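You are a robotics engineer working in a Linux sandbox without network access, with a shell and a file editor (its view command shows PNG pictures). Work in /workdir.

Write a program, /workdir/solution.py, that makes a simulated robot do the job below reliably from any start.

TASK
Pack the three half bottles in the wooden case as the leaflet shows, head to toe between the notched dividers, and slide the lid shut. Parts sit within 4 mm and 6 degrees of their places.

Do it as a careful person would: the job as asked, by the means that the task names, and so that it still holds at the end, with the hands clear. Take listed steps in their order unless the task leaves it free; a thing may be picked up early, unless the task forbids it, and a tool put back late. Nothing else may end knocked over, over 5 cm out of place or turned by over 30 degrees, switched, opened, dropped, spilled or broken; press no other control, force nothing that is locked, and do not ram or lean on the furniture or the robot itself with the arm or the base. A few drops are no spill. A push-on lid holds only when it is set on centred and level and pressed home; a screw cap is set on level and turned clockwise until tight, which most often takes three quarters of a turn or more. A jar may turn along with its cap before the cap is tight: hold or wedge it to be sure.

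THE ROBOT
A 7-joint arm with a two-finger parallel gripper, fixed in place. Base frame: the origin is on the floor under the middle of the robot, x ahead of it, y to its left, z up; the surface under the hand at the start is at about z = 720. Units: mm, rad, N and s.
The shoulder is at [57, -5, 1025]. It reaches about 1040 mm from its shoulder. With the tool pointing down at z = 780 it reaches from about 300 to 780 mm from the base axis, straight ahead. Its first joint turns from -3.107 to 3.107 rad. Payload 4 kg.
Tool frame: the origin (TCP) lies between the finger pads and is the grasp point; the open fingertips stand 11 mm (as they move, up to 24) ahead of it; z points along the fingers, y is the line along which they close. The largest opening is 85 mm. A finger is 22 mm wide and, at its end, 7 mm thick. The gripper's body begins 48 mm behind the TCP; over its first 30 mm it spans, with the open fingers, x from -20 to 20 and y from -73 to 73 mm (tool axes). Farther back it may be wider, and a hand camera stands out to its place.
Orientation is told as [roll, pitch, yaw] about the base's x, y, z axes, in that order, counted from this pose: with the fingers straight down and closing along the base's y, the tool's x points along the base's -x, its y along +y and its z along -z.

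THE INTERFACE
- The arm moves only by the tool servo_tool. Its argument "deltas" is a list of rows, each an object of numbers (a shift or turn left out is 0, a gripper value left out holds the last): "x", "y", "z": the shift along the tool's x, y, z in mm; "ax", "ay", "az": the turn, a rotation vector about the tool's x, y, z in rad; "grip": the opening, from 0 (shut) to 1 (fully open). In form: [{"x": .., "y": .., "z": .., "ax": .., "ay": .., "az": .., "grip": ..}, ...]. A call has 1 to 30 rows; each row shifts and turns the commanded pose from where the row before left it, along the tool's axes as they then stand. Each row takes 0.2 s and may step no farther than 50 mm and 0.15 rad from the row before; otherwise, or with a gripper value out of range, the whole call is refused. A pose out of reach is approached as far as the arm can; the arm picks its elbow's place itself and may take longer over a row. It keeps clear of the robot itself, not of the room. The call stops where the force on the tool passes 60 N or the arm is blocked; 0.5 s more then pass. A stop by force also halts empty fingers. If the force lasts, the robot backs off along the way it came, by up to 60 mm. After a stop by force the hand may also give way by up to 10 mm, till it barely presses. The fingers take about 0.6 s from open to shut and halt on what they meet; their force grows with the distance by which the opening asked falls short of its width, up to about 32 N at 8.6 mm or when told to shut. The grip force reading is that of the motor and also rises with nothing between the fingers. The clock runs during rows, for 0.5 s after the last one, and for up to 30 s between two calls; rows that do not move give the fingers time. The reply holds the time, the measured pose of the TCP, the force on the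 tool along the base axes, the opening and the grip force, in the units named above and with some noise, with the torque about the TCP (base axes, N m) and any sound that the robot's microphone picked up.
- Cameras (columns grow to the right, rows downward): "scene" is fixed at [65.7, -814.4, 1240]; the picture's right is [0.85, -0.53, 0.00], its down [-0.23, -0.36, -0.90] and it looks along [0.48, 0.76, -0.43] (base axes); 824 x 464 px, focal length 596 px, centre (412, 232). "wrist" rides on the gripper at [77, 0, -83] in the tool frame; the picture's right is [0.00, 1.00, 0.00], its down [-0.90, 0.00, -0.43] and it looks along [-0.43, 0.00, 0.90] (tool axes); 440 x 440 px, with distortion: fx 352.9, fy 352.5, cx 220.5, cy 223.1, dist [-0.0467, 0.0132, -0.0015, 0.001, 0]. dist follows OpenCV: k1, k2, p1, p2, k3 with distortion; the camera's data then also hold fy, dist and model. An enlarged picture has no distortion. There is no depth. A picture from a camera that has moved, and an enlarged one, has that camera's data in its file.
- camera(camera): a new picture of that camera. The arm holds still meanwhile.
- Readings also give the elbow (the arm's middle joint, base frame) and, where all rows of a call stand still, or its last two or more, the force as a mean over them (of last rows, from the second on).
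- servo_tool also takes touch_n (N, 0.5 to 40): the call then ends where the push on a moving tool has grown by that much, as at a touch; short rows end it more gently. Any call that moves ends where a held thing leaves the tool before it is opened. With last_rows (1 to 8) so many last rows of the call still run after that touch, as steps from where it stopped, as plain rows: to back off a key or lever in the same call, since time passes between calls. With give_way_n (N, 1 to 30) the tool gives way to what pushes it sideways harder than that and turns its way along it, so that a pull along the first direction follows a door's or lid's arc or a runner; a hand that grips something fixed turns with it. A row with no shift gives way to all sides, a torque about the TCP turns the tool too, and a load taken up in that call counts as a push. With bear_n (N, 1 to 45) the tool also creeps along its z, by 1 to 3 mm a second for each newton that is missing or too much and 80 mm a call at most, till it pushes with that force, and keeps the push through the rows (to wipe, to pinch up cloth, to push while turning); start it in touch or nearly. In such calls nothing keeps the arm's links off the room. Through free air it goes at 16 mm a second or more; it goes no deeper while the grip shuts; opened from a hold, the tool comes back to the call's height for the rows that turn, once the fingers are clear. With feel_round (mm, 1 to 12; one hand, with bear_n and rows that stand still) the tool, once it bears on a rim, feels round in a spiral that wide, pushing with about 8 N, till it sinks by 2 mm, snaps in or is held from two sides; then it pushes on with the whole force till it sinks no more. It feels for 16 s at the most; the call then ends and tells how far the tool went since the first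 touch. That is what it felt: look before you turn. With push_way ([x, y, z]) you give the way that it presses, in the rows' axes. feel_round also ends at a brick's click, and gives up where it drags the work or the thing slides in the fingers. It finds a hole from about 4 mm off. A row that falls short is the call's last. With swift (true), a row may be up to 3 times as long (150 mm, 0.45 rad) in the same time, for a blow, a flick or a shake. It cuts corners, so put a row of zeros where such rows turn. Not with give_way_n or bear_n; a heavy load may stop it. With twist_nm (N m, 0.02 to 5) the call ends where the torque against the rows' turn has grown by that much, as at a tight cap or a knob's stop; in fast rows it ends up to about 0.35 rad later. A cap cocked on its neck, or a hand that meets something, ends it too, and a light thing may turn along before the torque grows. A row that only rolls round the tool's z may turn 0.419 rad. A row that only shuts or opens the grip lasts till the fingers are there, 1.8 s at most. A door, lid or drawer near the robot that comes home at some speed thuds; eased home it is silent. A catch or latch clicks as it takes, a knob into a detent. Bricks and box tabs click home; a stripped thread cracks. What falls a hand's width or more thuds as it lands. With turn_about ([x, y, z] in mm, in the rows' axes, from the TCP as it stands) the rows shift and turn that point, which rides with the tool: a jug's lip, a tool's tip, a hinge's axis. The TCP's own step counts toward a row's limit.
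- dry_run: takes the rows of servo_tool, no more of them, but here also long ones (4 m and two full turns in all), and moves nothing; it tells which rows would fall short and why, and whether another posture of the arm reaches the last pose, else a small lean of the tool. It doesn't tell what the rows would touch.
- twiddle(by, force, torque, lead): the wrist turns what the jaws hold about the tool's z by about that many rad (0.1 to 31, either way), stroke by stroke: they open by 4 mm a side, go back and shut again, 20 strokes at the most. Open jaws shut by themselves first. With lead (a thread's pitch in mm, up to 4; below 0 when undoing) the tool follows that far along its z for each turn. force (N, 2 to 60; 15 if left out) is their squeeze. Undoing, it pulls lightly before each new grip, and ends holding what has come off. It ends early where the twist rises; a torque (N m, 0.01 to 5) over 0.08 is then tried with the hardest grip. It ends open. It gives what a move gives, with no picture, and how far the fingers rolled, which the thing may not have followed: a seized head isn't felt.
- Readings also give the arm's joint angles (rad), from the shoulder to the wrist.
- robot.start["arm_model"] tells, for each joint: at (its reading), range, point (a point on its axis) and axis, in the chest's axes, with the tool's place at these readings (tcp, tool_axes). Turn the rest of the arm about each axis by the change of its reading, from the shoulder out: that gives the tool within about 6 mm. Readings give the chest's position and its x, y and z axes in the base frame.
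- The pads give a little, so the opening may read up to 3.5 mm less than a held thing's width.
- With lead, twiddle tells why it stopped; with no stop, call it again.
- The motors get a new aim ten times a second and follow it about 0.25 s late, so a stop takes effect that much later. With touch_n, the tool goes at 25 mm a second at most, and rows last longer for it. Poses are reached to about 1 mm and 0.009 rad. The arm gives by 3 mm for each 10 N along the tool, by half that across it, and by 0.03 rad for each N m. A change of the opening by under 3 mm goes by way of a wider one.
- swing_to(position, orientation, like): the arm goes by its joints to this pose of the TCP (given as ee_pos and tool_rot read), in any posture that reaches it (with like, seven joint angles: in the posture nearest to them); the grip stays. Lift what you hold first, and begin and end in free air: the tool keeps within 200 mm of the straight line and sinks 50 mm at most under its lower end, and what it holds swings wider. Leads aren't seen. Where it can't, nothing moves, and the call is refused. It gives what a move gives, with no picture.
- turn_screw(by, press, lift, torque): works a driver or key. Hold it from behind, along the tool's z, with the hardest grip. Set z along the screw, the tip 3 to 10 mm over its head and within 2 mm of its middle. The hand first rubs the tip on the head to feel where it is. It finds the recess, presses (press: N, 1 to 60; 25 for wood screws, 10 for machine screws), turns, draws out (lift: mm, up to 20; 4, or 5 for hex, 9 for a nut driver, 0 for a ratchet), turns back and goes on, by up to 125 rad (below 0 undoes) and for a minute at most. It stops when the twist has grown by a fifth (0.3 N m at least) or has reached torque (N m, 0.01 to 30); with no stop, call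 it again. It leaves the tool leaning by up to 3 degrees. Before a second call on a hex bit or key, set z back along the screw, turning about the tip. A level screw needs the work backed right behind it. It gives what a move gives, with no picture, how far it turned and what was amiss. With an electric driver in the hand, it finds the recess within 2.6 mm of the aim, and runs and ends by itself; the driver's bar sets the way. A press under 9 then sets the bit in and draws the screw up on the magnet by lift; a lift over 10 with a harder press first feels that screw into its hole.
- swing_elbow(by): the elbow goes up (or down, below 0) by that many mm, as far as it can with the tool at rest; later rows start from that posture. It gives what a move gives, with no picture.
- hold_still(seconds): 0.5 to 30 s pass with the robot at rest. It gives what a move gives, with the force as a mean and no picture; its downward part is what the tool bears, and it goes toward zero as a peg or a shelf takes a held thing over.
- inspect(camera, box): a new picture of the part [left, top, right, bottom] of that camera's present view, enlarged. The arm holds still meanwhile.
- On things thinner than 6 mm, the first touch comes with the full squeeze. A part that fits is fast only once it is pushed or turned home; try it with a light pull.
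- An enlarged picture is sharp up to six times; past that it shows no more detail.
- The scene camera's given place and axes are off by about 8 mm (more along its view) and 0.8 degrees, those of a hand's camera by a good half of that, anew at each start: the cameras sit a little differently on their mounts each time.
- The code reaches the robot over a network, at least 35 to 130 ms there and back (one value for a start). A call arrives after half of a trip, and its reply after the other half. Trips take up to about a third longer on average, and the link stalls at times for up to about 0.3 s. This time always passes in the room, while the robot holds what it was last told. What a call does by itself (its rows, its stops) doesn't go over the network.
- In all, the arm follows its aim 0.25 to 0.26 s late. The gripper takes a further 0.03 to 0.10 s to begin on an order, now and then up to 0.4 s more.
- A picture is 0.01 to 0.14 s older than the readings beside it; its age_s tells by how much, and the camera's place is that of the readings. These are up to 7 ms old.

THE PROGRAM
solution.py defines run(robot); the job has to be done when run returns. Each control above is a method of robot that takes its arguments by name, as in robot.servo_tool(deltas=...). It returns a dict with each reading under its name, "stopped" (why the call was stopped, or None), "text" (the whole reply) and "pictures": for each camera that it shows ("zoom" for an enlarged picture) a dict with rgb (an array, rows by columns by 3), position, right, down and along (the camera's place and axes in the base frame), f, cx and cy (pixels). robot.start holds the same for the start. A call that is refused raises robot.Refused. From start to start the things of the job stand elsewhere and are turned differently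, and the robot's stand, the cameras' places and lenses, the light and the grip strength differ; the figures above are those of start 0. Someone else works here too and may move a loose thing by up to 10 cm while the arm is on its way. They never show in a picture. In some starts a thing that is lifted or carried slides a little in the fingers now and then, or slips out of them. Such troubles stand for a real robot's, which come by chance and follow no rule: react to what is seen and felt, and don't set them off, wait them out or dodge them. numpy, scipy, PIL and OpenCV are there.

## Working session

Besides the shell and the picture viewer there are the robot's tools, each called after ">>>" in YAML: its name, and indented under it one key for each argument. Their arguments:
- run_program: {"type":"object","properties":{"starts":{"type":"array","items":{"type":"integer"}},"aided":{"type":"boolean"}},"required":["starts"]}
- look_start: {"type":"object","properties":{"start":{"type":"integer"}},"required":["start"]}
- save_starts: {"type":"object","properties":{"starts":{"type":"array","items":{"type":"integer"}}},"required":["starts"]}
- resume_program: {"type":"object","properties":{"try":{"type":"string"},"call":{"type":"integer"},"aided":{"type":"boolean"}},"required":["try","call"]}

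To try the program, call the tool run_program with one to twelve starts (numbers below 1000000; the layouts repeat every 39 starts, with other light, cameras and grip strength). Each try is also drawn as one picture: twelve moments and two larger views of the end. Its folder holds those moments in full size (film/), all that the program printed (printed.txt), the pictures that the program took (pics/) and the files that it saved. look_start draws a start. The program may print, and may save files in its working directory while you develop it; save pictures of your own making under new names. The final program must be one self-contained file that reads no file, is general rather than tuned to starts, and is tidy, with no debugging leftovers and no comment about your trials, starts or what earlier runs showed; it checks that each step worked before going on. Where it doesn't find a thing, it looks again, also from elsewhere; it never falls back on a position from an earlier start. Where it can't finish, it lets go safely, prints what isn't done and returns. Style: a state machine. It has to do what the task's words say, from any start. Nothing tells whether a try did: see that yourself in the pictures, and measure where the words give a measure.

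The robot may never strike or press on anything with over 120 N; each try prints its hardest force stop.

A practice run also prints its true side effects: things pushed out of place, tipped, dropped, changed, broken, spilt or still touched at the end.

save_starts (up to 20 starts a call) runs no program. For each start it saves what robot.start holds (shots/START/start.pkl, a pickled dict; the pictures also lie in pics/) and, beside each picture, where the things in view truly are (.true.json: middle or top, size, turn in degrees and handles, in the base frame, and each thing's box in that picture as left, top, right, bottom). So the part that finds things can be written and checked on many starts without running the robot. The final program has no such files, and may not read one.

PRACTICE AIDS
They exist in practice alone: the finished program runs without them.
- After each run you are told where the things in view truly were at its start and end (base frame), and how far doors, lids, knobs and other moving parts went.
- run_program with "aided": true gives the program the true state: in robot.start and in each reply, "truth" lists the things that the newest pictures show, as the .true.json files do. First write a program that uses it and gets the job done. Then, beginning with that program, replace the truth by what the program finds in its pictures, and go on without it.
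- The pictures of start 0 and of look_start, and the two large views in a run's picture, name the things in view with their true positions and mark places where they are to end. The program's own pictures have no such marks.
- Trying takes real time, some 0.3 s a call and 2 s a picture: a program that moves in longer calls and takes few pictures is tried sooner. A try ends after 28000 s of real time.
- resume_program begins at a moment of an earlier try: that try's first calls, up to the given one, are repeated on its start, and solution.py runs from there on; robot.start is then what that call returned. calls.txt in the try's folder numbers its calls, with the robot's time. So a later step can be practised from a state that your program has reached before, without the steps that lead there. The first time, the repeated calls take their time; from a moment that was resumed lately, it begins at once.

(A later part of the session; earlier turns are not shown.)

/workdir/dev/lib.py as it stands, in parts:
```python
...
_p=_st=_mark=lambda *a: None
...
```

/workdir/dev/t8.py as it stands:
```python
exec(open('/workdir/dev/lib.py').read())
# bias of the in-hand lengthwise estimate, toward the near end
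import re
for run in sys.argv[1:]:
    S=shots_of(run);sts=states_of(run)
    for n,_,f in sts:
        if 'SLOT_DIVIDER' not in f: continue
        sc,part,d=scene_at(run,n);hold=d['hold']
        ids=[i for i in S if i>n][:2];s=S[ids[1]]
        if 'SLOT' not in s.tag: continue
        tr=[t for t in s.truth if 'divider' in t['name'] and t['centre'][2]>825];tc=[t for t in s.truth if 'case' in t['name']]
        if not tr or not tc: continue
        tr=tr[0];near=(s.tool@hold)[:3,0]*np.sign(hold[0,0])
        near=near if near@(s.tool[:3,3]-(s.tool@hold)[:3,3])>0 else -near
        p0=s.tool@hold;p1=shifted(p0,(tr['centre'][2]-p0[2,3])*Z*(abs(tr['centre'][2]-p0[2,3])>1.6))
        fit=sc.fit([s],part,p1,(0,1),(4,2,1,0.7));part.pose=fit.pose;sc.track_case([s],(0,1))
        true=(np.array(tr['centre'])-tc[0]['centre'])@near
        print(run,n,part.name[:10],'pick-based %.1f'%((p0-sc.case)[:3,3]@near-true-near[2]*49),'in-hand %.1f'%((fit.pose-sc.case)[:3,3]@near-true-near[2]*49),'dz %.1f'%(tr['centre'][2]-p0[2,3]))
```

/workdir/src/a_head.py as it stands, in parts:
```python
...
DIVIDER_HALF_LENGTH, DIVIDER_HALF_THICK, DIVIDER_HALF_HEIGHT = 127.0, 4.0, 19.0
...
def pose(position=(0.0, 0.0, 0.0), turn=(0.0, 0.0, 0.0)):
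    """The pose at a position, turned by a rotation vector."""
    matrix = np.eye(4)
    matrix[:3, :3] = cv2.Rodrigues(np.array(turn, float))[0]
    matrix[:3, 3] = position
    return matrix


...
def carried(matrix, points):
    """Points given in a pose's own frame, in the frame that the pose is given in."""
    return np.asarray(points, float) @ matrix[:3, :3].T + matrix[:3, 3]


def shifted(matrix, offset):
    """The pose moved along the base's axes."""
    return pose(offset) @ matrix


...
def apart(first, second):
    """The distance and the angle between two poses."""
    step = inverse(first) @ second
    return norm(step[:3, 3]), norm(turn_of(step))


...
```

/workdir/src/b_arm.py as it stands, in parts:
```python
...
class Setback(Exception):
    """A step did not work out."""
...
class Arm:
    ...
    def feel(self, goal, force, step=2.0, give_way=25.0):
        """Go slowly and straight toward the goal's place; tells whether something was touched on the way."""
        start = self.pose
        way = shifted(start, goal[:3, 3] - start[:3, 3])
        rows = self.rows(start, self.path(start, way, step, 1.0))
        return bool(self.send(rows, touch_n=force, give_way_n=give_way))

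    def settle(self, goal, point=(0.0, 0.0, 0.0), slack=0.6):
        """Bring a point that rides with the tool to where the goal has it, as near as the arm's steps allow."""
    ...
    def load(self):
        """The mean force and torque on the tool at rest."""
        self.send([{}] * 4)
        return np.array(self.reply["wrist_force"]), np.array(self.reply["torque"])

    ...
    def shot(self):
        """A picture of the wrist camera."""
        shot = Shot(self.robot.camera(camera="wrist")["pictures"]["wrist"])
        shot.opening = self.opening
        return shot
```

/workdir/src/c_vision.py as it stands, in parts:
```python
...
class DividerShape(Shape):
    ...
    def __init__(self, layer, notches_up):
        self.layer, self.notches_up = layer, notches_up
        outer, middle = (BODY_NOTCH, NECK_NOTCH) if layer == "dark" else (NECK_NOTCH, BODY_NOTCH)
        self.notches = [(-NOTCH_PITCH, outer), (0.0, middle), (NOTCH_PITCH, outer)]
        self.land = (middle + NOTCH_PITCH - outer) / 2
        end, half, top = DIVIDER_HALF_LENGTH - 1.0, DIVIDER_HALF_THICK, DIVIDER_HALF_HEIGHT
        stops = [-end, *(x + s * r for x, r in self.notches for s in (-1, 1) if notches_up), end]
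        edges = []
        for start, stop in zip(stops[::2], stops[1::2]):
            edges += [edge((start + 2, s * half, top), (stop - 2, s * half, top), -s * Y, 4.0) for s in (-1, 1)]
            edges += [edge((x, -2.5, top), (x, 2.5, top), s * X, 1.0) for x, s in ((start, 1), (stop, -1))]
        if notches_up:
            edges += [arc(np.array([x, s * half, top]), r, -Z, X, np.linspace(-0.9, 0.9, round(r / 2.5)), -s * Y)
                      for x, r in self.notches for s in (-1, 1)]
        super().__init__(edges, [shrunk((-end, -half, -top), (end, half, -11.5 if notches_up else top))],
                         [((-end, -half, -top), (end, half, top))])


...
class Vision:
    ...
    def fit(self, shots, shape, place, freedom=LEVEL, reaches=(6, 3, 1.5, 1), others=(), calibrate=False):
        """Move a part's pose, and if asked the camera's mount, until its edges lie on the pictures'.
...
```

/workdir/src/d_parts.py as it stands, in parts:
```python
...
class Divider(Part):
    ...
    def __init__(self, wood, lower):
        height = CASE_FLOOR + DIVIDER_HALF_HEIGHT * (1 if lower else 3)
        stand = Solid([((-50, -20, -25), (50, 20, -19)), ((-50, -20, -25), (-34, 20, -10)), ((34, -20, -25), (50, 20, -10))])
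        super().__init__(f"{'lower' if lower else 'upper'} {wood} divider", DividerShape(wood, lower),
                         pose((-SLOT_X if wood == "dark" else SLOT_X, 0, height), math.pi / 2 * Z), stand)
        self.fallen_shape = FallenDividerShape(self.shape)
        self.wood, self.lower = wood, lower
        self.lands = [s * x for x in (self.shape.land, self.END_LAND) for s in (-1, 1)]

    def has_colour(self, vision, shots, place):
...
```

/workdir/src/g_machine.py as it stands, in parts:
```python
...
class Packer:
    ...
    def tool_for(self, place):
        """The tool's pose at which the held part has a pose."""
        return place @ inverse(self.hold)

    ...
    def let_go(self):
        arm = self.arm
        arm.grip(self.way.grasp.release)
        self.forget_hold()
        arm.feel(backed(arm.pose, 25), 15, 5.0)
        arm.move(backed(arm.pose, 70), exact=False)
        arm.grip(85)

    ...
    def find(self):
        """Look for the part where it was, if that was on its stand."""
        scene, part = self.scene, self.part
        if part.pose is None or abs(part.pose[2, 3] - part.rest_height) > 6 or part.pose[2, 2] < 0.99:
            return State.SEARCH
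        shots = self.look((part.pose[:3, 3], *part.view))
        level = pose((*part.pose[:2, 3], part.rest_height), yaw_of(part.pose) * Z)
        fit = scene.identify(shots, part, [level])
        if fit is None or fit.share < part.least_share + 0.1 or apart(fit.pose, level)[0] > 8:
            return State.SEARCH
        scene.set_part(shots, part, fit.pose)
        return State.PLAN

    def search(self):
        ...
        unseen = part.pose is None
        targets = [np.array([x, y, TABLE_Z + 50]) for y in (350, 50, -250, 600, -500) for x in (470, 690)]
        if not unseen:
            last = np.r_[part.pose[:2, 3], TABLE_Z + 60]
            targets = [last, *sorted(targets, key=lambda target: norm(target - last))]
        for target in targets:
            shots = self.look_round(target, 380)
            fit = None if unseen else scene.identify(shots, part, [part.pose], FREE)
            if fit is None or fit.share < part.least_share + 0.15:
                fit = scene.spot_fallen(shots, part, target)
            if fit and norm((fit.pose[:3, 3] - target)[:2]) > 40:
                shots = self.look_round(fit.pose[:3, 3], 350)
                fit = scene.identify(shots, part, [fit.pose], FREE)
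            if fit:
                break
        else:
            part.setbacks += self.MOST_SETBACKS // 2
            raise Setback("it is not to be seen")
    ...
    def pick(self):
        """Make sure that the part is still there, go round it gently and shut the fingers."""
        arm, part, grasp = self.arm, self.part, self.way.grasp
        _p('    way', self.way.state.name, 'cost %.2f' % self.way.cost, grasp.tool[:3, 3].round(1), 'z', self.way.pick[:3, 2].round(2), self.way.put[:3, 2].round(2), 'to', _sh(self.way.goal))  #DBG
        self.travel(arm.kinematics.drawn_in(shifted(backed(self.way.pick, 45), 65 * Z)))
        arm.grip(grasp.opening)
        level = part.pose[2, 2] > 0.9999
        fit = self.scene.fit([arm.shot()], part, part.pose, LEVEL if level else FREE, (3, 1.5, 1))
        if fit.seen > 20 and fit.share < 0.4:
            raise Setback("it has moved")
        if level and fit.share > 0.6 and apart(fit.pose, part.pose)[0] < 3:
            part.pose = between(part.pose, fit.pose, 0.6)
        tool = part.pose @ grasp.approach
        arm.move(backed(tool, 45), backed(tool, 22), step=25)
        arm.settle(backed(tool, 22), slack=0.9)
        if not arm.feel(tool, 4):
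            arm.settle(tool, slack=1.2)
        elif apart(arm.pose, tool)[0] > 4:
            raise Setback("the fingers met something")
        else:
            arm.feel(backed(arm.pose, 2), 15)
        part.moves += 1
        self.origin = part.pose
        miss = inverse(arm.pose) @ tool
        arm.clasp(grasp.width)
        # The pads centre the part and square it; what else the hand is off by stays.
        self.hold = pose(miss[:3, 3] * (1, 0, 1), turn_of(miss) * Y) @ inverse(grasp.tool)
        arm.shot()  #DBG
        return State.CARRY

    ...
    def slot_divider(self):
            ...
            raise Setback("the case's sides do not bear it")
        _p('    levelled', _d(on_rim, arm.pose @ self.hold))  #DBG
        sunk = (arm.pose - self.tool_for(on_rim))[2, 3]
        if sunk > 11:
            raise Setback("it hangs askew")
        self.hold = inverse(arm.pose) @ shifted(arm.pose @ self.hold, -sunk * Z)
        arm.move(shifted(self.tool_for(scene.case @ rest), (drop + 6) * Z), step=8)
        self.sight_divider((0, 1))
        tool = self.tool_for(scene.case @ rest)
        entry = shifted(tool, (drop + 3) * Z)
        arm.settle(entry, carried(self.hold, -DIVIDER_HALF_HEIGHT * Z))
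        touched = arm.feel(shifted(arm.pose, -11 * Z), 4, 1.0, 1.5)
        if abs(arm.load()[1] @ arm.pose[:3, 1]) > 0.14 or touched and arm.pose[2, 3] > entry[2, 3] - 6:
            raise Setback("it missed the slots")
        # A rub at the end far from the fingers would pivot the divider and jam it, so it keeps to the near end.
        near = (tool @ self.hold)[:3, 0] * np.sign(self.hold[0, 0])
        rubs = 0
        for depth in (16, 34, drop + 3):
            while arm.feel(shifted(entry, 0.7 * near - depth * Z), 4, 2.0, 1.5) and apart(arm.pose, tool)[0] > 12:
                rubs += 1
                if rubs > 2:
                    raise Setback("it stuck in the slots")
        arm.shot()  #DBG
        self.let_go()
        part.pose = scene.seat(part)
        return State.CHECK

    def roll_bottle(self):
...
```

```bash
cd /workdir && grep -v "send\|settle\|picture" runs/018_start80/dbg.txt | sed -n '/== FIND upper pale/,/== FIND lid/p' | awk '/fit/{n++; if (n>3 && $0 !~ /share 0.[789]/) next} /==/{n=0} {print}' | cut -c1-150 | head -60; for r in 78 79 80; do grep -h "roll\|pressed\|entered\|    at " runs/018_start$r/dbg.txt | tr -s ' ' | tr '\n' ';' | sed 's/ bottle//g'; echo; done
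```

```text
== FIND upper pale divider call 338 t 702.7 real 780 cpu 61
    fit upper pale divider [ 548.9 -248.8  745. ] yaw 89.96 tilt [0. 0.] share 0.80/134 wk 0.46 d [0.7 0.4 0. ] [ 0.   0.  -0.1]
== SEARCH upper pale divider call 340 t 707.4 real 784 cpu 61
    fit upper pale divider [ 549.2 -250.2  745.8] yaw 89.93 tilt [-0.4 -0.9] share 0.87/315 wk 0.87 d [-0.7  0.1  0.8] [-0.9  0.4 -0.1]
    fit upper pale divider [ 549.1 -249.9  745. ] yaw 89.97 tilt [0. 0.] share 0.93/536 wk 0.78 d [ 0.3  0.  -0. ] [0. 0. 0.]
    fit lid [ 715.8 -263.7  745.4] yaw -90.01 tilt [-0.4  0.1] share 0.98/701 wk 0.93 d [ 0.5  0.1 -0.6] [ 0.1  0.4 -0. ]
== PLAN upper pale divider call 348 t 724.4 real 799 cpu 62
== PICK upper pale divider call 348 t 724.4 real 799 cpu 62
    way SLOT_DIVIDER cost 0.53 [36.  -0.  29.5] z [ 0.    0.25 -0.97] [ 0.25 -0.02 -0.97] to [676.2 -26.  783.4] yaw -5.47 tilt [ 0. -0.]
    fit upper pale divider [ 549.4 -249.   745. ] yaw 90.00 tilt [0. 0.] share 1.00/127 wk 0.94 d [ 0.9 -0.3 -0. ] [0. 0. 0.]
== CARRY upper pale divider call 357 t 737.8 real 811 cpu 62
== SLOT_DIVIDER upper pale divider call 360 t 746.8 real 821 cpu 62
    fit upper pale divider [675.7 -25.8 860.3] yaw -5.54 tilt [0.1 0.1] share 0.98/41 wk 0.97 d [-0.  -0.2  0. ] [0. 0. 0.]
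    fit case [684.3  53.6 720.4] yaw -95.47 tilt [0. 0.] share 1.00/103 wk 0.99 d [-0.   0.5  0. ] [0. 0. 0.]
    levelled [ 0.2  0.3 -0.3] [ 0.2 -0.1  0. ]
    fit upper pale divider [677.3 -25.6 841.8] yaw -5.53 tilt [0.1 0.1] share 0.98/41 wk 0.97 d [ 0. -0.  0.] [0. 0. 0.]
!! it missed the slots
== RECOVER upper pale divider call 370 t 761.0 real 842 cpu 62
== PUT_BACK upper pale divider call 371 t 761.0 real 844 cpu 62
    fit case [683.9  53.5 720.4] yaw -95.44 tilt [0. 0.] share 0.98/614 wk 0.95 d [-0.1 -0.2  0. ] [0. 0. 0.]
    at [ 0.8  0.5 -0. ] [-0.1 -0.2 -0.2]
== CHECK upper pale divider call 386 t 786.5 real 883 cpu 62
    fit case [683.9  53.4 720.4] yaw -95.47 tilt [0. 0.] share 0.97/632 wk 0.96 d [0.1 0.  0. ] [ 0.  0. -0.]
    fit upper pale divider [667.3 -22.5 782.5] yaw -5.57 tilt [-0.2 -0. ] share 0.33/237 wk 0.09 d [-9.3  2.9 -0.9] [ 0.   0.2 -0.1]
== FIND upper pale divider call 390 t 791.1 real 892 cpu 63
== SEARCH upper pale divider call 390 t 791.1 real 892 cpu 63
    fit upper pale divider [696.  184.2 837.8] yaw -5.61 tilt [-0.  -0.2] share 0.80/384 wk 0.78 d [-1.   0.6  1. ] [-0.1  0.2  0. ]
    fit upper pale divider [696.  184.2 837.8] yaw 174.39 tilt [0.  0.2] share 0.80/384 wk 0.78 d [ 0.7 -1.   2.8] [ 0.2 -0.   1.6]
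    fit upper pale divider [682.4 185.9 837.1] yaw 174.42 tilt [ 0.1 -0.8] share 0.61/384 wk 0.12 d [-5.  -0.2  2.1] [-0.8 -0.1  1.6]
== PLAN upper pale divider call 398 t 808.2 real 977 cpu 125
== PICK upper pale divider call 398 t 808.2 real 977 cpu 125
    way SLOT_DIVIDER cost 0.53 [-36.    0.   29.5] z [ 0.25 -0.03 -0.97] [ 0.25 -0.02 -0.97] to [676.3 -26.2 783.4] yaw 174.53 tilt [-0.  0.]
    fit upper pale divider [697.3 184.  837.8] yaw 174.61 tilt [0.  0.2] share 0.60/127 wk 0.58 d [-1.3  0.1  0. ] [0.  0.  0.2]
== CARRY upper pale divider call 406 t 852.1 real 1011 cpu 125
== SLOT_DIVIDER upper pale divider call 409 t 858.8 real 1020 cpu 125
    fit upper pale divider [675.4 -26.9 860.7] yaw 174.54 tilt [-0. -0.] share 0.85/41 wk 0.97 d [-0.   0.3  0. ] [0. 0. 0.]
    fit case [684.1  53.7 720.4] yaw -95.47 tilt [0. 0.] share 0.98/103 wk 0.96 d [-0.3  0.2 -0. ] [ 0.  0. -0.]
    levelled [-0.9  0.3  1.2] [-0.1  0.1  0.1]
    fit upper pale divider [677.9 -25.2 842.6] yaw 174.55 tilt [-0. -0.] share 0.98/41 wk 0.97 d [-1.5 -0.1 -0. ] [0. 0. 0.]
!! it missed the slots
== RECOVER upper pale divider call 417 t 871.5 real 1049 cpu 125
== PUT_BACK upper pale divider call 418 t 871.5 real 1051 cpu 125
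    fit case [683.9  53.4 720.4] yaw -95.48 tilt [0. 0.] share 0.98/624 wk 0.96 d [ 0.2 -0.2 -0. ] [ 0.  0. -0.]
    at [-1.1 -0.8 -0.2] [-0.1  0.4 -0.2]
== CHECK upper pale divider call 435 t 899.4 real 1098 cpu 125
    fit case [683.8  53.6 720.4] yaw -95.46 tilt [0. 0.] share 0.97/634 wk 0.96 d [-0.1 -0.1  0. ] [0. 0. 0.]
    fit upper pale divider [667.1 -22.  784. ] yaw -5.59 tilt [-0.5 -0. ] share 0.32/238 wk 0.09 d [-9.5  3.2  0.7] [ 0.   0.5 -0.1]
== FIND upper pale divider call 439 t 904.0 real 1105 cpu 126
== SEARCH upper pale divider call 439 t 904.0 real 1105 cpu 126
    fit upper pale divider [696.4 184.2 837.4] yaw 174.23 tilt [0. 0.] share 0.78/384 wk 0.77 d [ 1.3 -0.5  1.1] [ 0.1 -0.5  0. ]
    fit upper pale divider [696.4 184.2 837.4] yaw 174.23 tilt [0. 0.] share 0.78/384 wk 0.77 d [ 1.  -0.9  2.4] [ 0.  -0.   1.5]
    fit upper pale divider [817.3  52.4 801.1] yaw 84.44 tilt [ -0.1 -19. ] share 0.50/218 wk 0.49 d [ 3.7 -1.3  6.1] [-19.4   0.2  -0.2]
== PLAN upper pale divider call 447 t 921.1 real 1190 cpu 189
== PICK upper pale divider call 447 t 921.1 real 1190 cpu 189
    way SLOT_DIVIDER cost 0.53 [-36.    0.   29.5] z [ 0.25 -0.03 -0.97] [ 0.25 -0.02 -0.97] to [676.2 -26.1 783.4] yaw 174.54 tilt [0. 0.]
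    fit upper pale divider [697.2 183.8 837.4] yaw 174.12 tilt [0. 0.] share 0.51/129 wk 0.50 d [-0.9  0.3  0. ] [-0.  -0.  -0.1]
== CARRY upper pale divider call 455 t 965.1 real 1222 cpu 189
== SLOT_DIVIDER upper pale divider call 458 t 971.7 real 1232 cpu 189
    fit upper pale divider [675.9 -26.5 862.4] yaw 174.17 tilt [0.3 0.3] share 0.85/41 wk 0.97 d [ 0.   0.3 -0. ] [0. 0. 0.]
    fit case [683.9  53.6 720.4] yaw -95.46 tilt [0. 0.] share 1.00/103 wk 0.99 d [-0.1  0.1  0. ] [0. 0. 0.]
 roll rose was 0.00 seen 0.00 (1.00); roll red was 0.00 seen 0.00 (1.00); roll white was 0.00 seen 0.00 (1.00); roll rose was 0.00 seen 0.00 (0.92); at [ 0.1 0.4 -0.4] [ 0. 0.1 -0.2]; roll rose was 0.00 seen 0.02 (0.92); roll red was 0.00 seen 0.00 (0.92); roll white was 0.00 seen 0.00 (0.96); at [1. 0.3 0.7] [-0.3 0.2 -0.1]; roll red was 0.00 seen 0.00 (0.93); roll red was 0.60 seen 0.60 (0.72); at [-0.2 0.1 0.3] [-0.2 0.1 -0. ]; roll red was -0.00 seen 0.00 (0.89); roll white was -0.01 seen 0.00 (0.94); at [-0.2 -0.3 -0.4] [ 0.2 -0. -0.1]; roll white was 0.00 seen 0.00 (0.96); at [-1.5 -0.5 -0.2] [-0.3 0.1 0. ]; pressed -0.0; pressed -0.1; pressed -0.2; pressed -0.0; entered at 3.5; at [-0.1 0.1 0.5] [ 0. -0.1 -0. ];
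 roll rose was 0.00 seen 0.00 (1.00); roll red was 0.00 seen 0.00 (1.00); roll white was 0.00 seen 0.00 (1.00); roll rose was 0.00 seen 0.00 (0.94); at [-0.1 0.7 -0.7] [ 0.1 0.1 -0.1]; roll rose was 0.00 seen 0.00 (0.92); roll red was 0.00 seen 0.02 (0.89); roll white was 0.00 seen 0.00 (0.95); at [0.1 0.4 0.4] [-0.3 0.1 0. ]; roll red was 0.02 seen 0.02 (0.92); roll red was 0.62 seen 0.56 (0.72); at [0.1 0.6 0.9] [-0.1 -0. 0.2]; roll red was -0.00 seen -0.04 (0.86); roll white was -0.01 seen 0.02 (0.94); at [-0. -0.4 -0.4] [ 0.3 0. -0.1]; roll white was 0.00 seen -0.02 (0.94); pressed -0.8; pressed -0.8; pressed -0.5; pressed -0.8; entered at 5.0; at [0.4 1.2 0.7] [-1. -0.4 -0.3];
 roll rose was 0.00 seen 0.00 (1.00); roll red was 0.00 seen 0.00 (1.00); roll white was 0.00 seen 0.00 (1.00); roll rose was 0.00 seen 0.00 (0.94); at [ 0.4 0.2 -0.8] [ 0.1 -0. -0.1]; roll rose was 0.00 seen -0.02 (0.93); roll red was 0.00 seen 0.00 (0.90); roll white was 0.00 seen 0.00 (0.94); at [0.3 0.4 0.2] [-0. -0. -0.2]; roll red was 0.00 seen 0.00 (0.88); roll red was 0.30 seen 0.26 (0.78); roll red was 0.56 seen 0.58 (0.63); roll red was 0.88 seen 0.88 (0.55); at [0.1 0.1 0.2] [0.3 0.2 0.3]; roll red was 0.01 seen -0.04 (0.86); roll white was 0.20 seen 0.20 (0.87); at [ 0.8 -0.1 -0.2] [-0.1 -0.1 -0.2]; roll white was -0.00 seen -0.02 (0.95); at [ 0.6 -0.8 -0.2] [-0.2 -0.1 0.1]; pressed -0.4; pressed -0.6; at [ 0.8 0.5 -0. ] [-0.1 -0.2 -0.2]; at [-1.1 -0.8 -0.2] [-0.1 0.4 -0.2]; pressed -0.6; pressed -0.6; entered at 5.0; at [ 0.1 -1.7 0.4] [-4.5 -0.4 0.2];
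```

```bash
cd /workdir && cat > dev/ed.py <<'EOF'
def sub(p,a,b):
    p='/workdir/src/'+p;s=open(p).read();assert s.count(a)==1,(p,a,s.count(a));open(p,'w').write(s.replace(a,b))
def cut(p,a,b,new):
    p='/workdir/src/'+p;s=open(p).read();assert s.count(a)==1,(p,a,s.count(a));i=s.index(a);j=s.index(b,i) if b else len(s);open(p,'w').write(s[:i]+new+s[j:])
EOF
python3 - <<'EOF'
exec(open('/workdir/dev/ed.py').read())
sub('c_vision.py',"end, half, top = DIVIDER_HALF_LENGTH - 1.0,","end, half, top = DIVIDER_HALF_LENGTH - 0.3,")
sub('d_parts.py',"        self.wood, self.lower = wood, lower\n","        self.wood, self.lower = wood, lower\n        self.nudge = np.zeros(3)  # how the slots pushed it aside when it did not go in\n")
cut('g_machine.py',"        tool = self.tool_for(scene.case @ rest)\n","        arm.shot()  #DBG\n        self.let_go()",'''        tool = self.tool_for(scene.case @ rest)
        # A rub at the end far from the fingers would pivot the divider and jam it, so it keeps to the near end.
        near = (tool @ self.hold)[:3, 0] * np.sign(self.hold[0, 0])
        entry = shifted(tool, (drop + 3) * Z + 0.3 * near + part.nudge)
        arm.settle(entry, carried(self.hold, -DIVIDER_HALF_HEIGHT * Z))
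        start = arm.pose
        touched = arm.feel(shifted(start, -11 * Z), 4, 1.0, 1.5)
        stuck = abs(arm.load()[1] @ arm.pose[:3, 1]) > 0.14 or touched and arm.pose[2, 3] > entry[2, 3] - 6
        pushed, rubs = (arm.pose - start)[:3, 3] @ near, 0
        for depth in (16, 34, drop + 3):
            aim = shifted(entry, max(0.4, pushed) * near - depth * Z)
            while not stuck and arm.feel(aim, 4, 2.0, 1.5) and apart(arm.pose, tool)[0] > 12:
                rubs += 1
                stuck = rubs > 2
        _p('    entry off %.1f pushed %.1f rubs %d' % ((start - entry)[:3, 3] @ near, pushed, rubs))  #DBG
        if stuck:
            part.nudge = 0.5 * part.nudge + np.clip(pushed, -0.6, 0.6) * near
            raise Setback("it does not go down the slots")
''')
sub('g_machine.py',"if fit is None or fit.share < part.least_share + 0.1 or apart(fit.pose, level)[0] > 8:","if fit is None or fit.share < part.least_share + 0.05 or apart(fit.pose, level)[0] > 8:")
sub('g_machine.py',"            if fit is None or fit.share < part.least_share + 0.15:\n","            if fit is None or fit.share < part.least_share + (0.15 if apart(fit.pose, part.pose)[0] > 4 else 0.05):\n")
EOF
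python3 dev/t8.py 018_start78 018_start79 018_start80 | awk '{s+=$8} END {print s/NR}'; dev/mk.sh
```

```text
0.20625
```

>>> run_program:
  starts: [41,42,44,47,49,51,59,65,68,39,85,58]
  aided: true

```text
start 41: the program ran to its end; ended at 968 s after 453 calls; force stops 0; side effects: none; picture: runs/019_start41/film.png
truly, at the start (base frame, mm): wooden case middle [685.0, 51.0, 769.0], turned -95.0 degrees; wide notched divider middle [510.0, 350.0, 745.0], turned -90.0 degrees; wide notched divider middle [550.0, 350.0, 745.0], turned -90.0 degrees; narrow notched divider middle [510.0, -250.0, 745.0], turned -90.0 degrees; narrow notched divider middle [550.0, -250.0, 745.0], turned -90.0 degrees; red wine half bottle middle [784.0, 350.0, 763.0], turned 180.0 degrees; white wine half bottle middle [710.0, 350.0, 763.0], turned 0.0 degrees; rose wine half bottle middle [636.0, 350.0, 763.0], turned 180.0 degrees; sliding lid middle [717.0, -264.0, 757.0], turned -90.0 degrees
truly, at the end (base frame, mm): wooden case middle [685.0, 51.0, 769.0], turned -95.0 degrees; sliding lid middle [685.0, 45.0, 814.0], turned -95.0 degrees; leaflet middle [983.0, 147.0, 853.0], turned -92.0 degrees
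slot_divider, lower dark divider: it left the fingers
carry, white bottle: it left the fingers
slot_divider, upper pale divider: it hangs askew
The case is packed and shut.

start 42: the program ran to its end; ended at 697 s after 327 calls; force stops 0; side effects: none; picture: runs/019_start42/film.png
truly, at the start (base frame, mm): wooden case middle [555.0, -2.0, 769.0], turned -95.0 degrees; wide notched divider middle [460.0, 300.0, 745.0], turned -90.0 degrees; wide notched divider middle [500.0, 300.0, 745.0], turned -90.0 degrees; narrow notched divider middle [460.0, -300.0, 745.0], turned -90.0 degrees; narrow notched divider middle [500.0, -300.0, 745.0], turned -90.0 degrees; red wine half bottle middle [734.0, 300.0, 763.0], turned 180.0 degrees; white wine half bottle middle [660.0, 300.0, 763.0], turned 0.0 degrees; rose wine half bottle middle [586.0, 300.0, 763.0], turned 180.0 degrees; sliding lid middle [667.0, -314.0, 757.0], turned -90.0 degrees
truly, at the end (base frame, mm): wooden case middle [556.0, 0.0, 769.0], turned -96.0 degrees; sliding lid middle [556.0, -6.0, 814.0], turned -96.0 degrees
The case is packed and shut.

start 44: the program ran to its end; ended at 880 s after 429 calls; force stops 0; side effects: none; picture: runs/019_start44/film.png
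truly, at the start (base frame, mm): wooden case middle [613.0, 8.0, 769.0], turned -94.0 degrees; wide notched divider middle [510.0, 300.0, 745.0], turned -90.0 degrees; wide notched divider middle [550.0, 300.0, 745.0], turned -90.0 degrees; narrow notched divider middle [510.0, -300.0, 745.0], turned -90.0 degrees; narrow notched divider middle [550.0, -300.0, 745.0], turned -90.0 degrees; red wine half bottle middle [784.0, 300.0, 763.0], turned 180.0 degrees; white wine half bottle middle [710.0, 300.0, 763.0], turned 0.0 degrees; rose wine half bottle middle [636.0, 300.0, 763.0], turned 180.0 degrees; sliding lid middle [717.0, -314.0, 757.0], turned -90.0 degrees
truly, at the end (base frame, mm): wooden case middle [614.0, 8.0, 769.0], turned -94.0 degrees; sliding lid middle [613.0, 3.0, 814.0], turned -94.0 degrees
slide_lid, lid: it does not enter the grooves
The case is packed and shut.

start 47: the program ran to its end; ended at 785 s after 371 calls; force stops 0; side effects: none; picture: runs/019_start47/film.png
truly, at the start (base frame, mm): wooden case middle [687.0, -6.0, 769.0], turned -93.0 degrees; wide notched divider middle [510.0, 300.0, 745.0], turned -90.0 degrees; wide notched divider middle [550.0, 300.0, 745.0], turned -90.0 degrees; narrow notched divider middle [510.0, -300.0, 745.0], turned -90.0 degrees; narrow notched divider middle [550.0, -300.0, 745.0], turned -90.0 degrees; red wine half bottle middle [784.0, 300.0, 763.0], turned 180.0 degrees; white wine half bottle middle [710.0, 300.0, 763.0], turned 0.0 degrees; rose wine half bottle middle [636.0, 300.0, 763.0], turned 180.0 degrees; sliding lid middle [717.0, -314.0, 757.0], turned -90.0 degrees
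truly, at the end (base frame, mm): wooden case middle [688.0, -6.0, 769.0], turned -93.0 degrees; sliding lid middle [688.0, -12.0, 814.0], turned -93.0 degrees; leaflet middle [955.0, 99.0, 853.0], turned -93.0 degrees
The case is packed and shut.

start 49: the program ran to its end; ended at 859 s after 421 calls; force stops 0; side effects: none; picture: runs/019_start49/film.png
truly, at the start (base frame, mm): wooden case middle [622.0, 152.0, 769.0], turned -96.0 degrees; wide notched divider middle [460.0, 450.0, 745.0], turned -90.0 degrees; wide notched divider middle [500.0, 450.0, 745.0], turned -90.0 degrees; narrow notched divider middle [460.0, -150.0, 745.0], turned -90.0 degrees; narrow notched divider middle [500.0, -150.0, 745.0], turned -90.0 degrees; red wine half bottle middle [734.0, 450.0, 763.0], turned 180.0 degrees; white wine half bottle middle [660.0, 450.0, 763.0], turned 0.0 degrees; rose wine half bottle middle [586.0, 450.0, 763.0], turned 180.0 degrees; sliding lid middle [667.0, -164.0, 757.0], turned -90.0 degrees
truly, at the end (base frame, mm): wooden case middle [622.0, 154.0, 769.0], turned -96.0 degrees; sliding lid middle [622.0, 148.0, 814.0], turned -96.0 degrees; leaflet middle [916.0, 201.0, 853.0], turned -87.0 degrees
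slot_divider, upper pale divider: it does not go down the slots
The case is packed and shut.

start 51: the program ran to its end; ended at 680 s after 316 calls; force stops 0; side effects: none; picture: runs/019_start51/film.png
truly, at the start (base frame, mm): wooden case middle [517.0, 62.0, 769.0], turned -90.0 degrees; wide notched divider middle [360.0, 350.0, 745.0], turned -90.0 degrees; wide notched divider middle [400.0, 350.0, 745.0], turned -90.0 degrees; narrow notched divider middle [360.0, -250.0, 745.0], turned -90.0 degrees; narrow notched divider middle [400.0, -250.0, 745.0], turned -90.0 degrees; red wine half bottle middle [634.0, 350.0, 763.0], turned 180.0 degrees; white wine half bottle middle [560.0, 350.0, 763.0], turned 0.0 degrees; rose wine half bottle middle [486.0, 350.0, 763.0], turned 180.0 degrees; sliding lid middle [567.0, -264.0, 757.0], turned -90.0 degrees
truly, at the end (base frame, mm): wooden case middle [517.0, 63.0, 769.0], turned -90.0 degrees; sliding lid middle [516.0, 57.0, 814.0], turned -90.0 degrees; leaflet middle [825.0, 53.0, 853.0], turned -90.0 degrees
The case is packed and shut.

start 59: the program ran to its end; ended at 924 s after 444 calls; force stops 0; side effects: none; picture: runs/019_start59/film.png
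truly, at the start (base frame, mm): wooden case middle [635.0, 147.0, 769.0], turned -83.0 degrees; wide notched divider middle [460.0, 450.0, 745.0], turned -90.0 degrees; wide notched divider middle [500.0, 450.0, 745.0], turned -90.0 degrees; narrow notched divider middle [460.0, -150.0, 745.0], turned -90.0 degrees; narrow notched divider middle [500.0, -150.0, 745.0], turned -90.0 degrees; red wine half bottle middle [734.0, 450.0, 763.0], turned 180.0 degrees; white wine half bottle middle [660.0, 450.0, 763.0], turned 0.0 degrees; rose wine half bottle middle [586.0, 450.0, 763.0], turned 180.0 degrees; sliding lid middle [667.0, -164.0, 757.0], turned -90.0 degrees
truly, at the end (base frame, mm): wooden case middle [634.0, 152.0, 769.0], turned -84.0 degrees; sliding lid middle [634.0, 146.0, 814.0], turned -84.0 degrees
slide_lid, lid: it does not enter the grooves
put_back, lid: it left the fingers
The case is packed and shut.

start 65: the program ran to its end; ended at 1651 s after 796 calls; force stops 0; side effects: none; picture: runs/019_start65/film.png
truly, at the start (base frame, mm): wooden case middle [544.0, 108.0, 769.0], turned 87.0 degrees; wide notched divider middle [410.0, 400.0, 745.0], turned -90.0 degrees; wide notched divider middle [450.0, 400.0, 745.0], turned -90.0 degrees; narrow notched divider middle [410.0, -200.0, 745.0], turned -90.0 degrees; narrow notched divider middle [450.0, -200.0, 745.0], turned -90.0 degrees; red wine half bottle middle [684.0, 400.0, 763.0], turned 180.0 degrees; white wine half bottle middle [610.0, 400.0, 763.0], turned 0.0 degrees; rose wine half bottle middle [536.0, 400.0, 763.0], turned 180.0 degrees; sliding lid middle [617.0, -214.0, 757.0], turned -90.0 degrees
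truly, at the end (base frame, mm): wooden case middle [351.0, -15.0, 769.0], turned 119.0 degrees; wide notched divider middle [390.0, -85.0, 783.0], turned -151.0 degrees; narrow notched divider middle [313.0, 55.0, 745.0], turned -152.0 degrees; narrow notched divider middle [314.0, 55.0, 783.0], turned -151.0 degrees; red wine half bottle middle [416.0, 20.0, 763.0], turned 28.0 degrees; white wine half bottle middle [351.0, -15.0, 763.0], turned -152.0 degrees; rose wine half bottle middle [287.0, -51.0, 763.0], turned 28.0 degrees; sliding lid middle [266.0, 57.0, 823.0], turned 45.0 degrees
carry, white bottle: the arm fell short: out of reach
carry, white bottle: the arm fell short: out of reach
slide_lid, lid: it does not enter the grooves
put_back, lid: it left the fingers
slide_lid, lid: it does not enter the grooves
slide_lid, lid: the arm fell short: stopped in row 30: the arm was blocked; the commanded pose is now the measured one
slide_lid, lid: the arm fell short: stopped in row 29: the arm was blocked; the commanded pose is now the measured one
slide_lid, lid: the arm fell short: stopped in row 29: the arm was blocked; the commanded pose is now the measured one
slide_lid, lid: the arm fell short: stopped in row 30: the arm was blocked; the commanded pose is now the measured one
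slide_lid, lid: the arm fell short: stopped in row 29: the arm was blocked; the commanded pose is now the measured one
put_back, lid: it left the fingers
slide_lid, lid: the arm fell short: out of reach
slide_lid, lid: it does not enter the grooves
Not packed: lid.

start 68: the program ran to its end; ended at 1666 s after 390 calls; force stops 0; side effects: none; picture: runs/019_start68/film.png
truly, at the start (base frame, mm): wooden case middle [555.0, 13.0, 769.0], turned -178.0 degrees; wide notched divider middle [410.0, 300.0, 745.0], turned -90.0 degrees; wide notched divider middle [450.0, 300.0, 745.0], turned -90.0 degrees; narrow notched divider middle [410.0, -300.0, 745.0], turned -90.0 degrees; narrow notched divider middle [450.0, -300.0, 745.0], turned -90.0 degrees; red wine half bottle middle [684.0, 300.0, 763.0], turned 180.0 degrees; white wine half bottle middle [610.0, 300.0, 763.0], turned 0.0 degrees; rose wine half bottle middle [536.0, 300.0, 763.0], turned 180.0 degrees; sliding lid middle [617.0, -314.0, 757.0], turned -90.0 degrees; leaflet middle [860.0, 58.0, 853.0], turned -92.0 degrees
truly, at the end (base frame, mm): wooden case middle [559.0, 13.0, 769.0], turned -178.0 degrees; wide notched divider middle [639.0, 16.0, 745.0], turned 92.0 degrees; wide notched divider middle [450.0, 300.0, 745.0], turned -90.0 degrees; narrow notched divider middle [436.0, -299.0, 751.0], turned -90.0 degrees; narrow notched divider middle [453.0, -300.0, 745.0], turned -90.0 degrees; red wine half bottle middle [684.0, 300.0, 763.0], turned 180.0 degrees; white wine half bottle middle [610.0, 300.0, 763.0], turned 0.0 degrees; rose wine half bottle middle [536.0, 300.0, 763.0], turned 180.0 degrees; sliding lid middle [617.0, -314.0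, 757.0], turned -90.0 degrees; leaflet middle [860.0, 58.0, 853.0], turned -92.0 degrees
carry, lower pale divider: it left the fingers
search, lower pale divider: it is not to be seen
pick, lower pale divider: the fingers missed it
search, lower pale divider: it is not to be seen
Not packed: lower pale divider, rose bottle, red bottle, white bottle, upper dark divider, upper pale divider, lid.

start 39: the program ran to its end; ended at 1201 s after 276 calls; force stops 0; side effects: none; picture: runs/019_start39/film.png
truly, at the start (base frame, mm): wooden case middle [565.0, 5.0, 769.0], turned 178.0 degrees; wide notched divider middle [410.0, 300.0, 745.0], turned -90.0 degrees; wide notched divider middle [450.0, 300.0, 745.0], turned -90.0 degrees; narrow notched divider middle [410.0, -300.0, 745.0], turned -90.0 degrees; narrow notched divider middle [450.0, -300.0, 745.0], turned -90.0 degrees; red wine half bottle middle [684.0, 300.0, 763.0], turned 180.0 degrees; white wine half bottle middle [610.0, 300.0, 763.0], turned 0.0 degrees; rose wine half bottle middle [536.0, 300.0, 763.0], turned 180.0 degrees; sliding lid middle [617.0, -314.0, 757.0], turned -90.0 degrees
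truly, at the end (base frame, mm): wooden case middle [565.0, 5.0, 769.0], turned 178.0 degrees; wide notched divider middle [644.0, 2.0, 745.0], turned 88.0 degrees; wide notched divider middle [450.0, 300.0, 745.0], turned -90.0 degrees; narrow notched divider middle [439.0, -297.0, 752.0], turned -90.0 degrees; narrow notched divider middle [453.0, -300.0, 745.0], turned -90.0 degrees; red wine half bottle middle [684.0, 300.0, 763.0], turned 180.0 degrees; white wine half bottle middle [610.0, 300.0, 763.0], turned 0.0 degrees; rose wine half bottle middle [536.0, 300.0, 763.0], turned 180.0 degrees; sliding lid middle [617.0, -314.0, 757.0], turned -90.0 degrees
carry, lower pale divider: it left the fingers
search, lower pale divider: it is not to be seen
search, lower pale divider: it is not to be seen
Not packed: lower pale divider, rose bottle, red bottle, white bottle, upper dark divider, upper pale divider, lid.

start 85: the program ran to its end; ended at 697 s after 322 calls; force stops 0; side effects: none; picture: runs/019_start85/film.png
truly, at the start (base frame, mm): wooden case middle [551.0, 5.0, 769.0], turned -91.0 degrees; wide notched divider middle [410.0, 300.0, 745.0], turned -90.0 degrees; wide notched divider middle [450.0, 300.0, 745.0], turned -90.0 degrees; narrow notched divider middle [410.0, -300.0, 745.0], turned -90.0 degrees; narrow notched divider middle [450.0, -300.0, 745.0], turned -90.0 degrees; red wine half bottle middle [684.0, 300.0, 763.0], turned 180.0 degrees; white wine half bottle middle [610.0, 300.0, 763.0], turned 0.0 degrees; rose wine half bottle middle [536.0, 300.0, 763.0], turned 180.0 degrees; sliding lid middle [617.0, -314.0, 757.0], turned -90.0 degrees
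truly, at the end (base frame, mm): wooden case middle [551.0, 5.0, 769.0], turned -91.0 degrees; sliding lid middle [551.0, 0.0, 814.0], turned -91.0 degrees
The case is packed and shut.

start 58: the program ran to its end; ended at 1277 s after 579 calls; force stops 0; side effects: none; picture: runs/019_start58/film.png
truly, at the start (base frame, mm): wooden case middle [643.0, 45.0, 769.0], turned -91.0 degrees; wide notched divider middle [510.0, 350.0, 745.0], turned -90.0 degrees; wide notched divider middle [550.0, 350.0, 745.0], turned -90.0 degrees; narrow notched divider middle [510.0, -250.0, 745.0], turned -90.0 degrees; narrow notched divider middle [550.0, -250.0, 745.0], turned -90.0 degrees; red wine half bottle middle [784.0, 350.0, 763.0], turned 180.0 degrees; white wine half bottle middle [710.0, 350.0, 763.0], turned 0.0 degrees; rose wine half bottle middle [636.0, 350.0, 763.0], turned 180.0 degrees; sliding lid middle [717.0, -264.0, 757.0], turned -90.0 degrees
truly, at the end (base frame, mm): wooden case middle [643.0, 45.0, 769.0], turned -91.0 degrees; sliding lid middle [643.0, 38.0, 814.0], turned -91.0 degrees
carry, red bottle: it left the fingers
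carry, upper pale divider: it left the fingers
The case is packed and shut.
```

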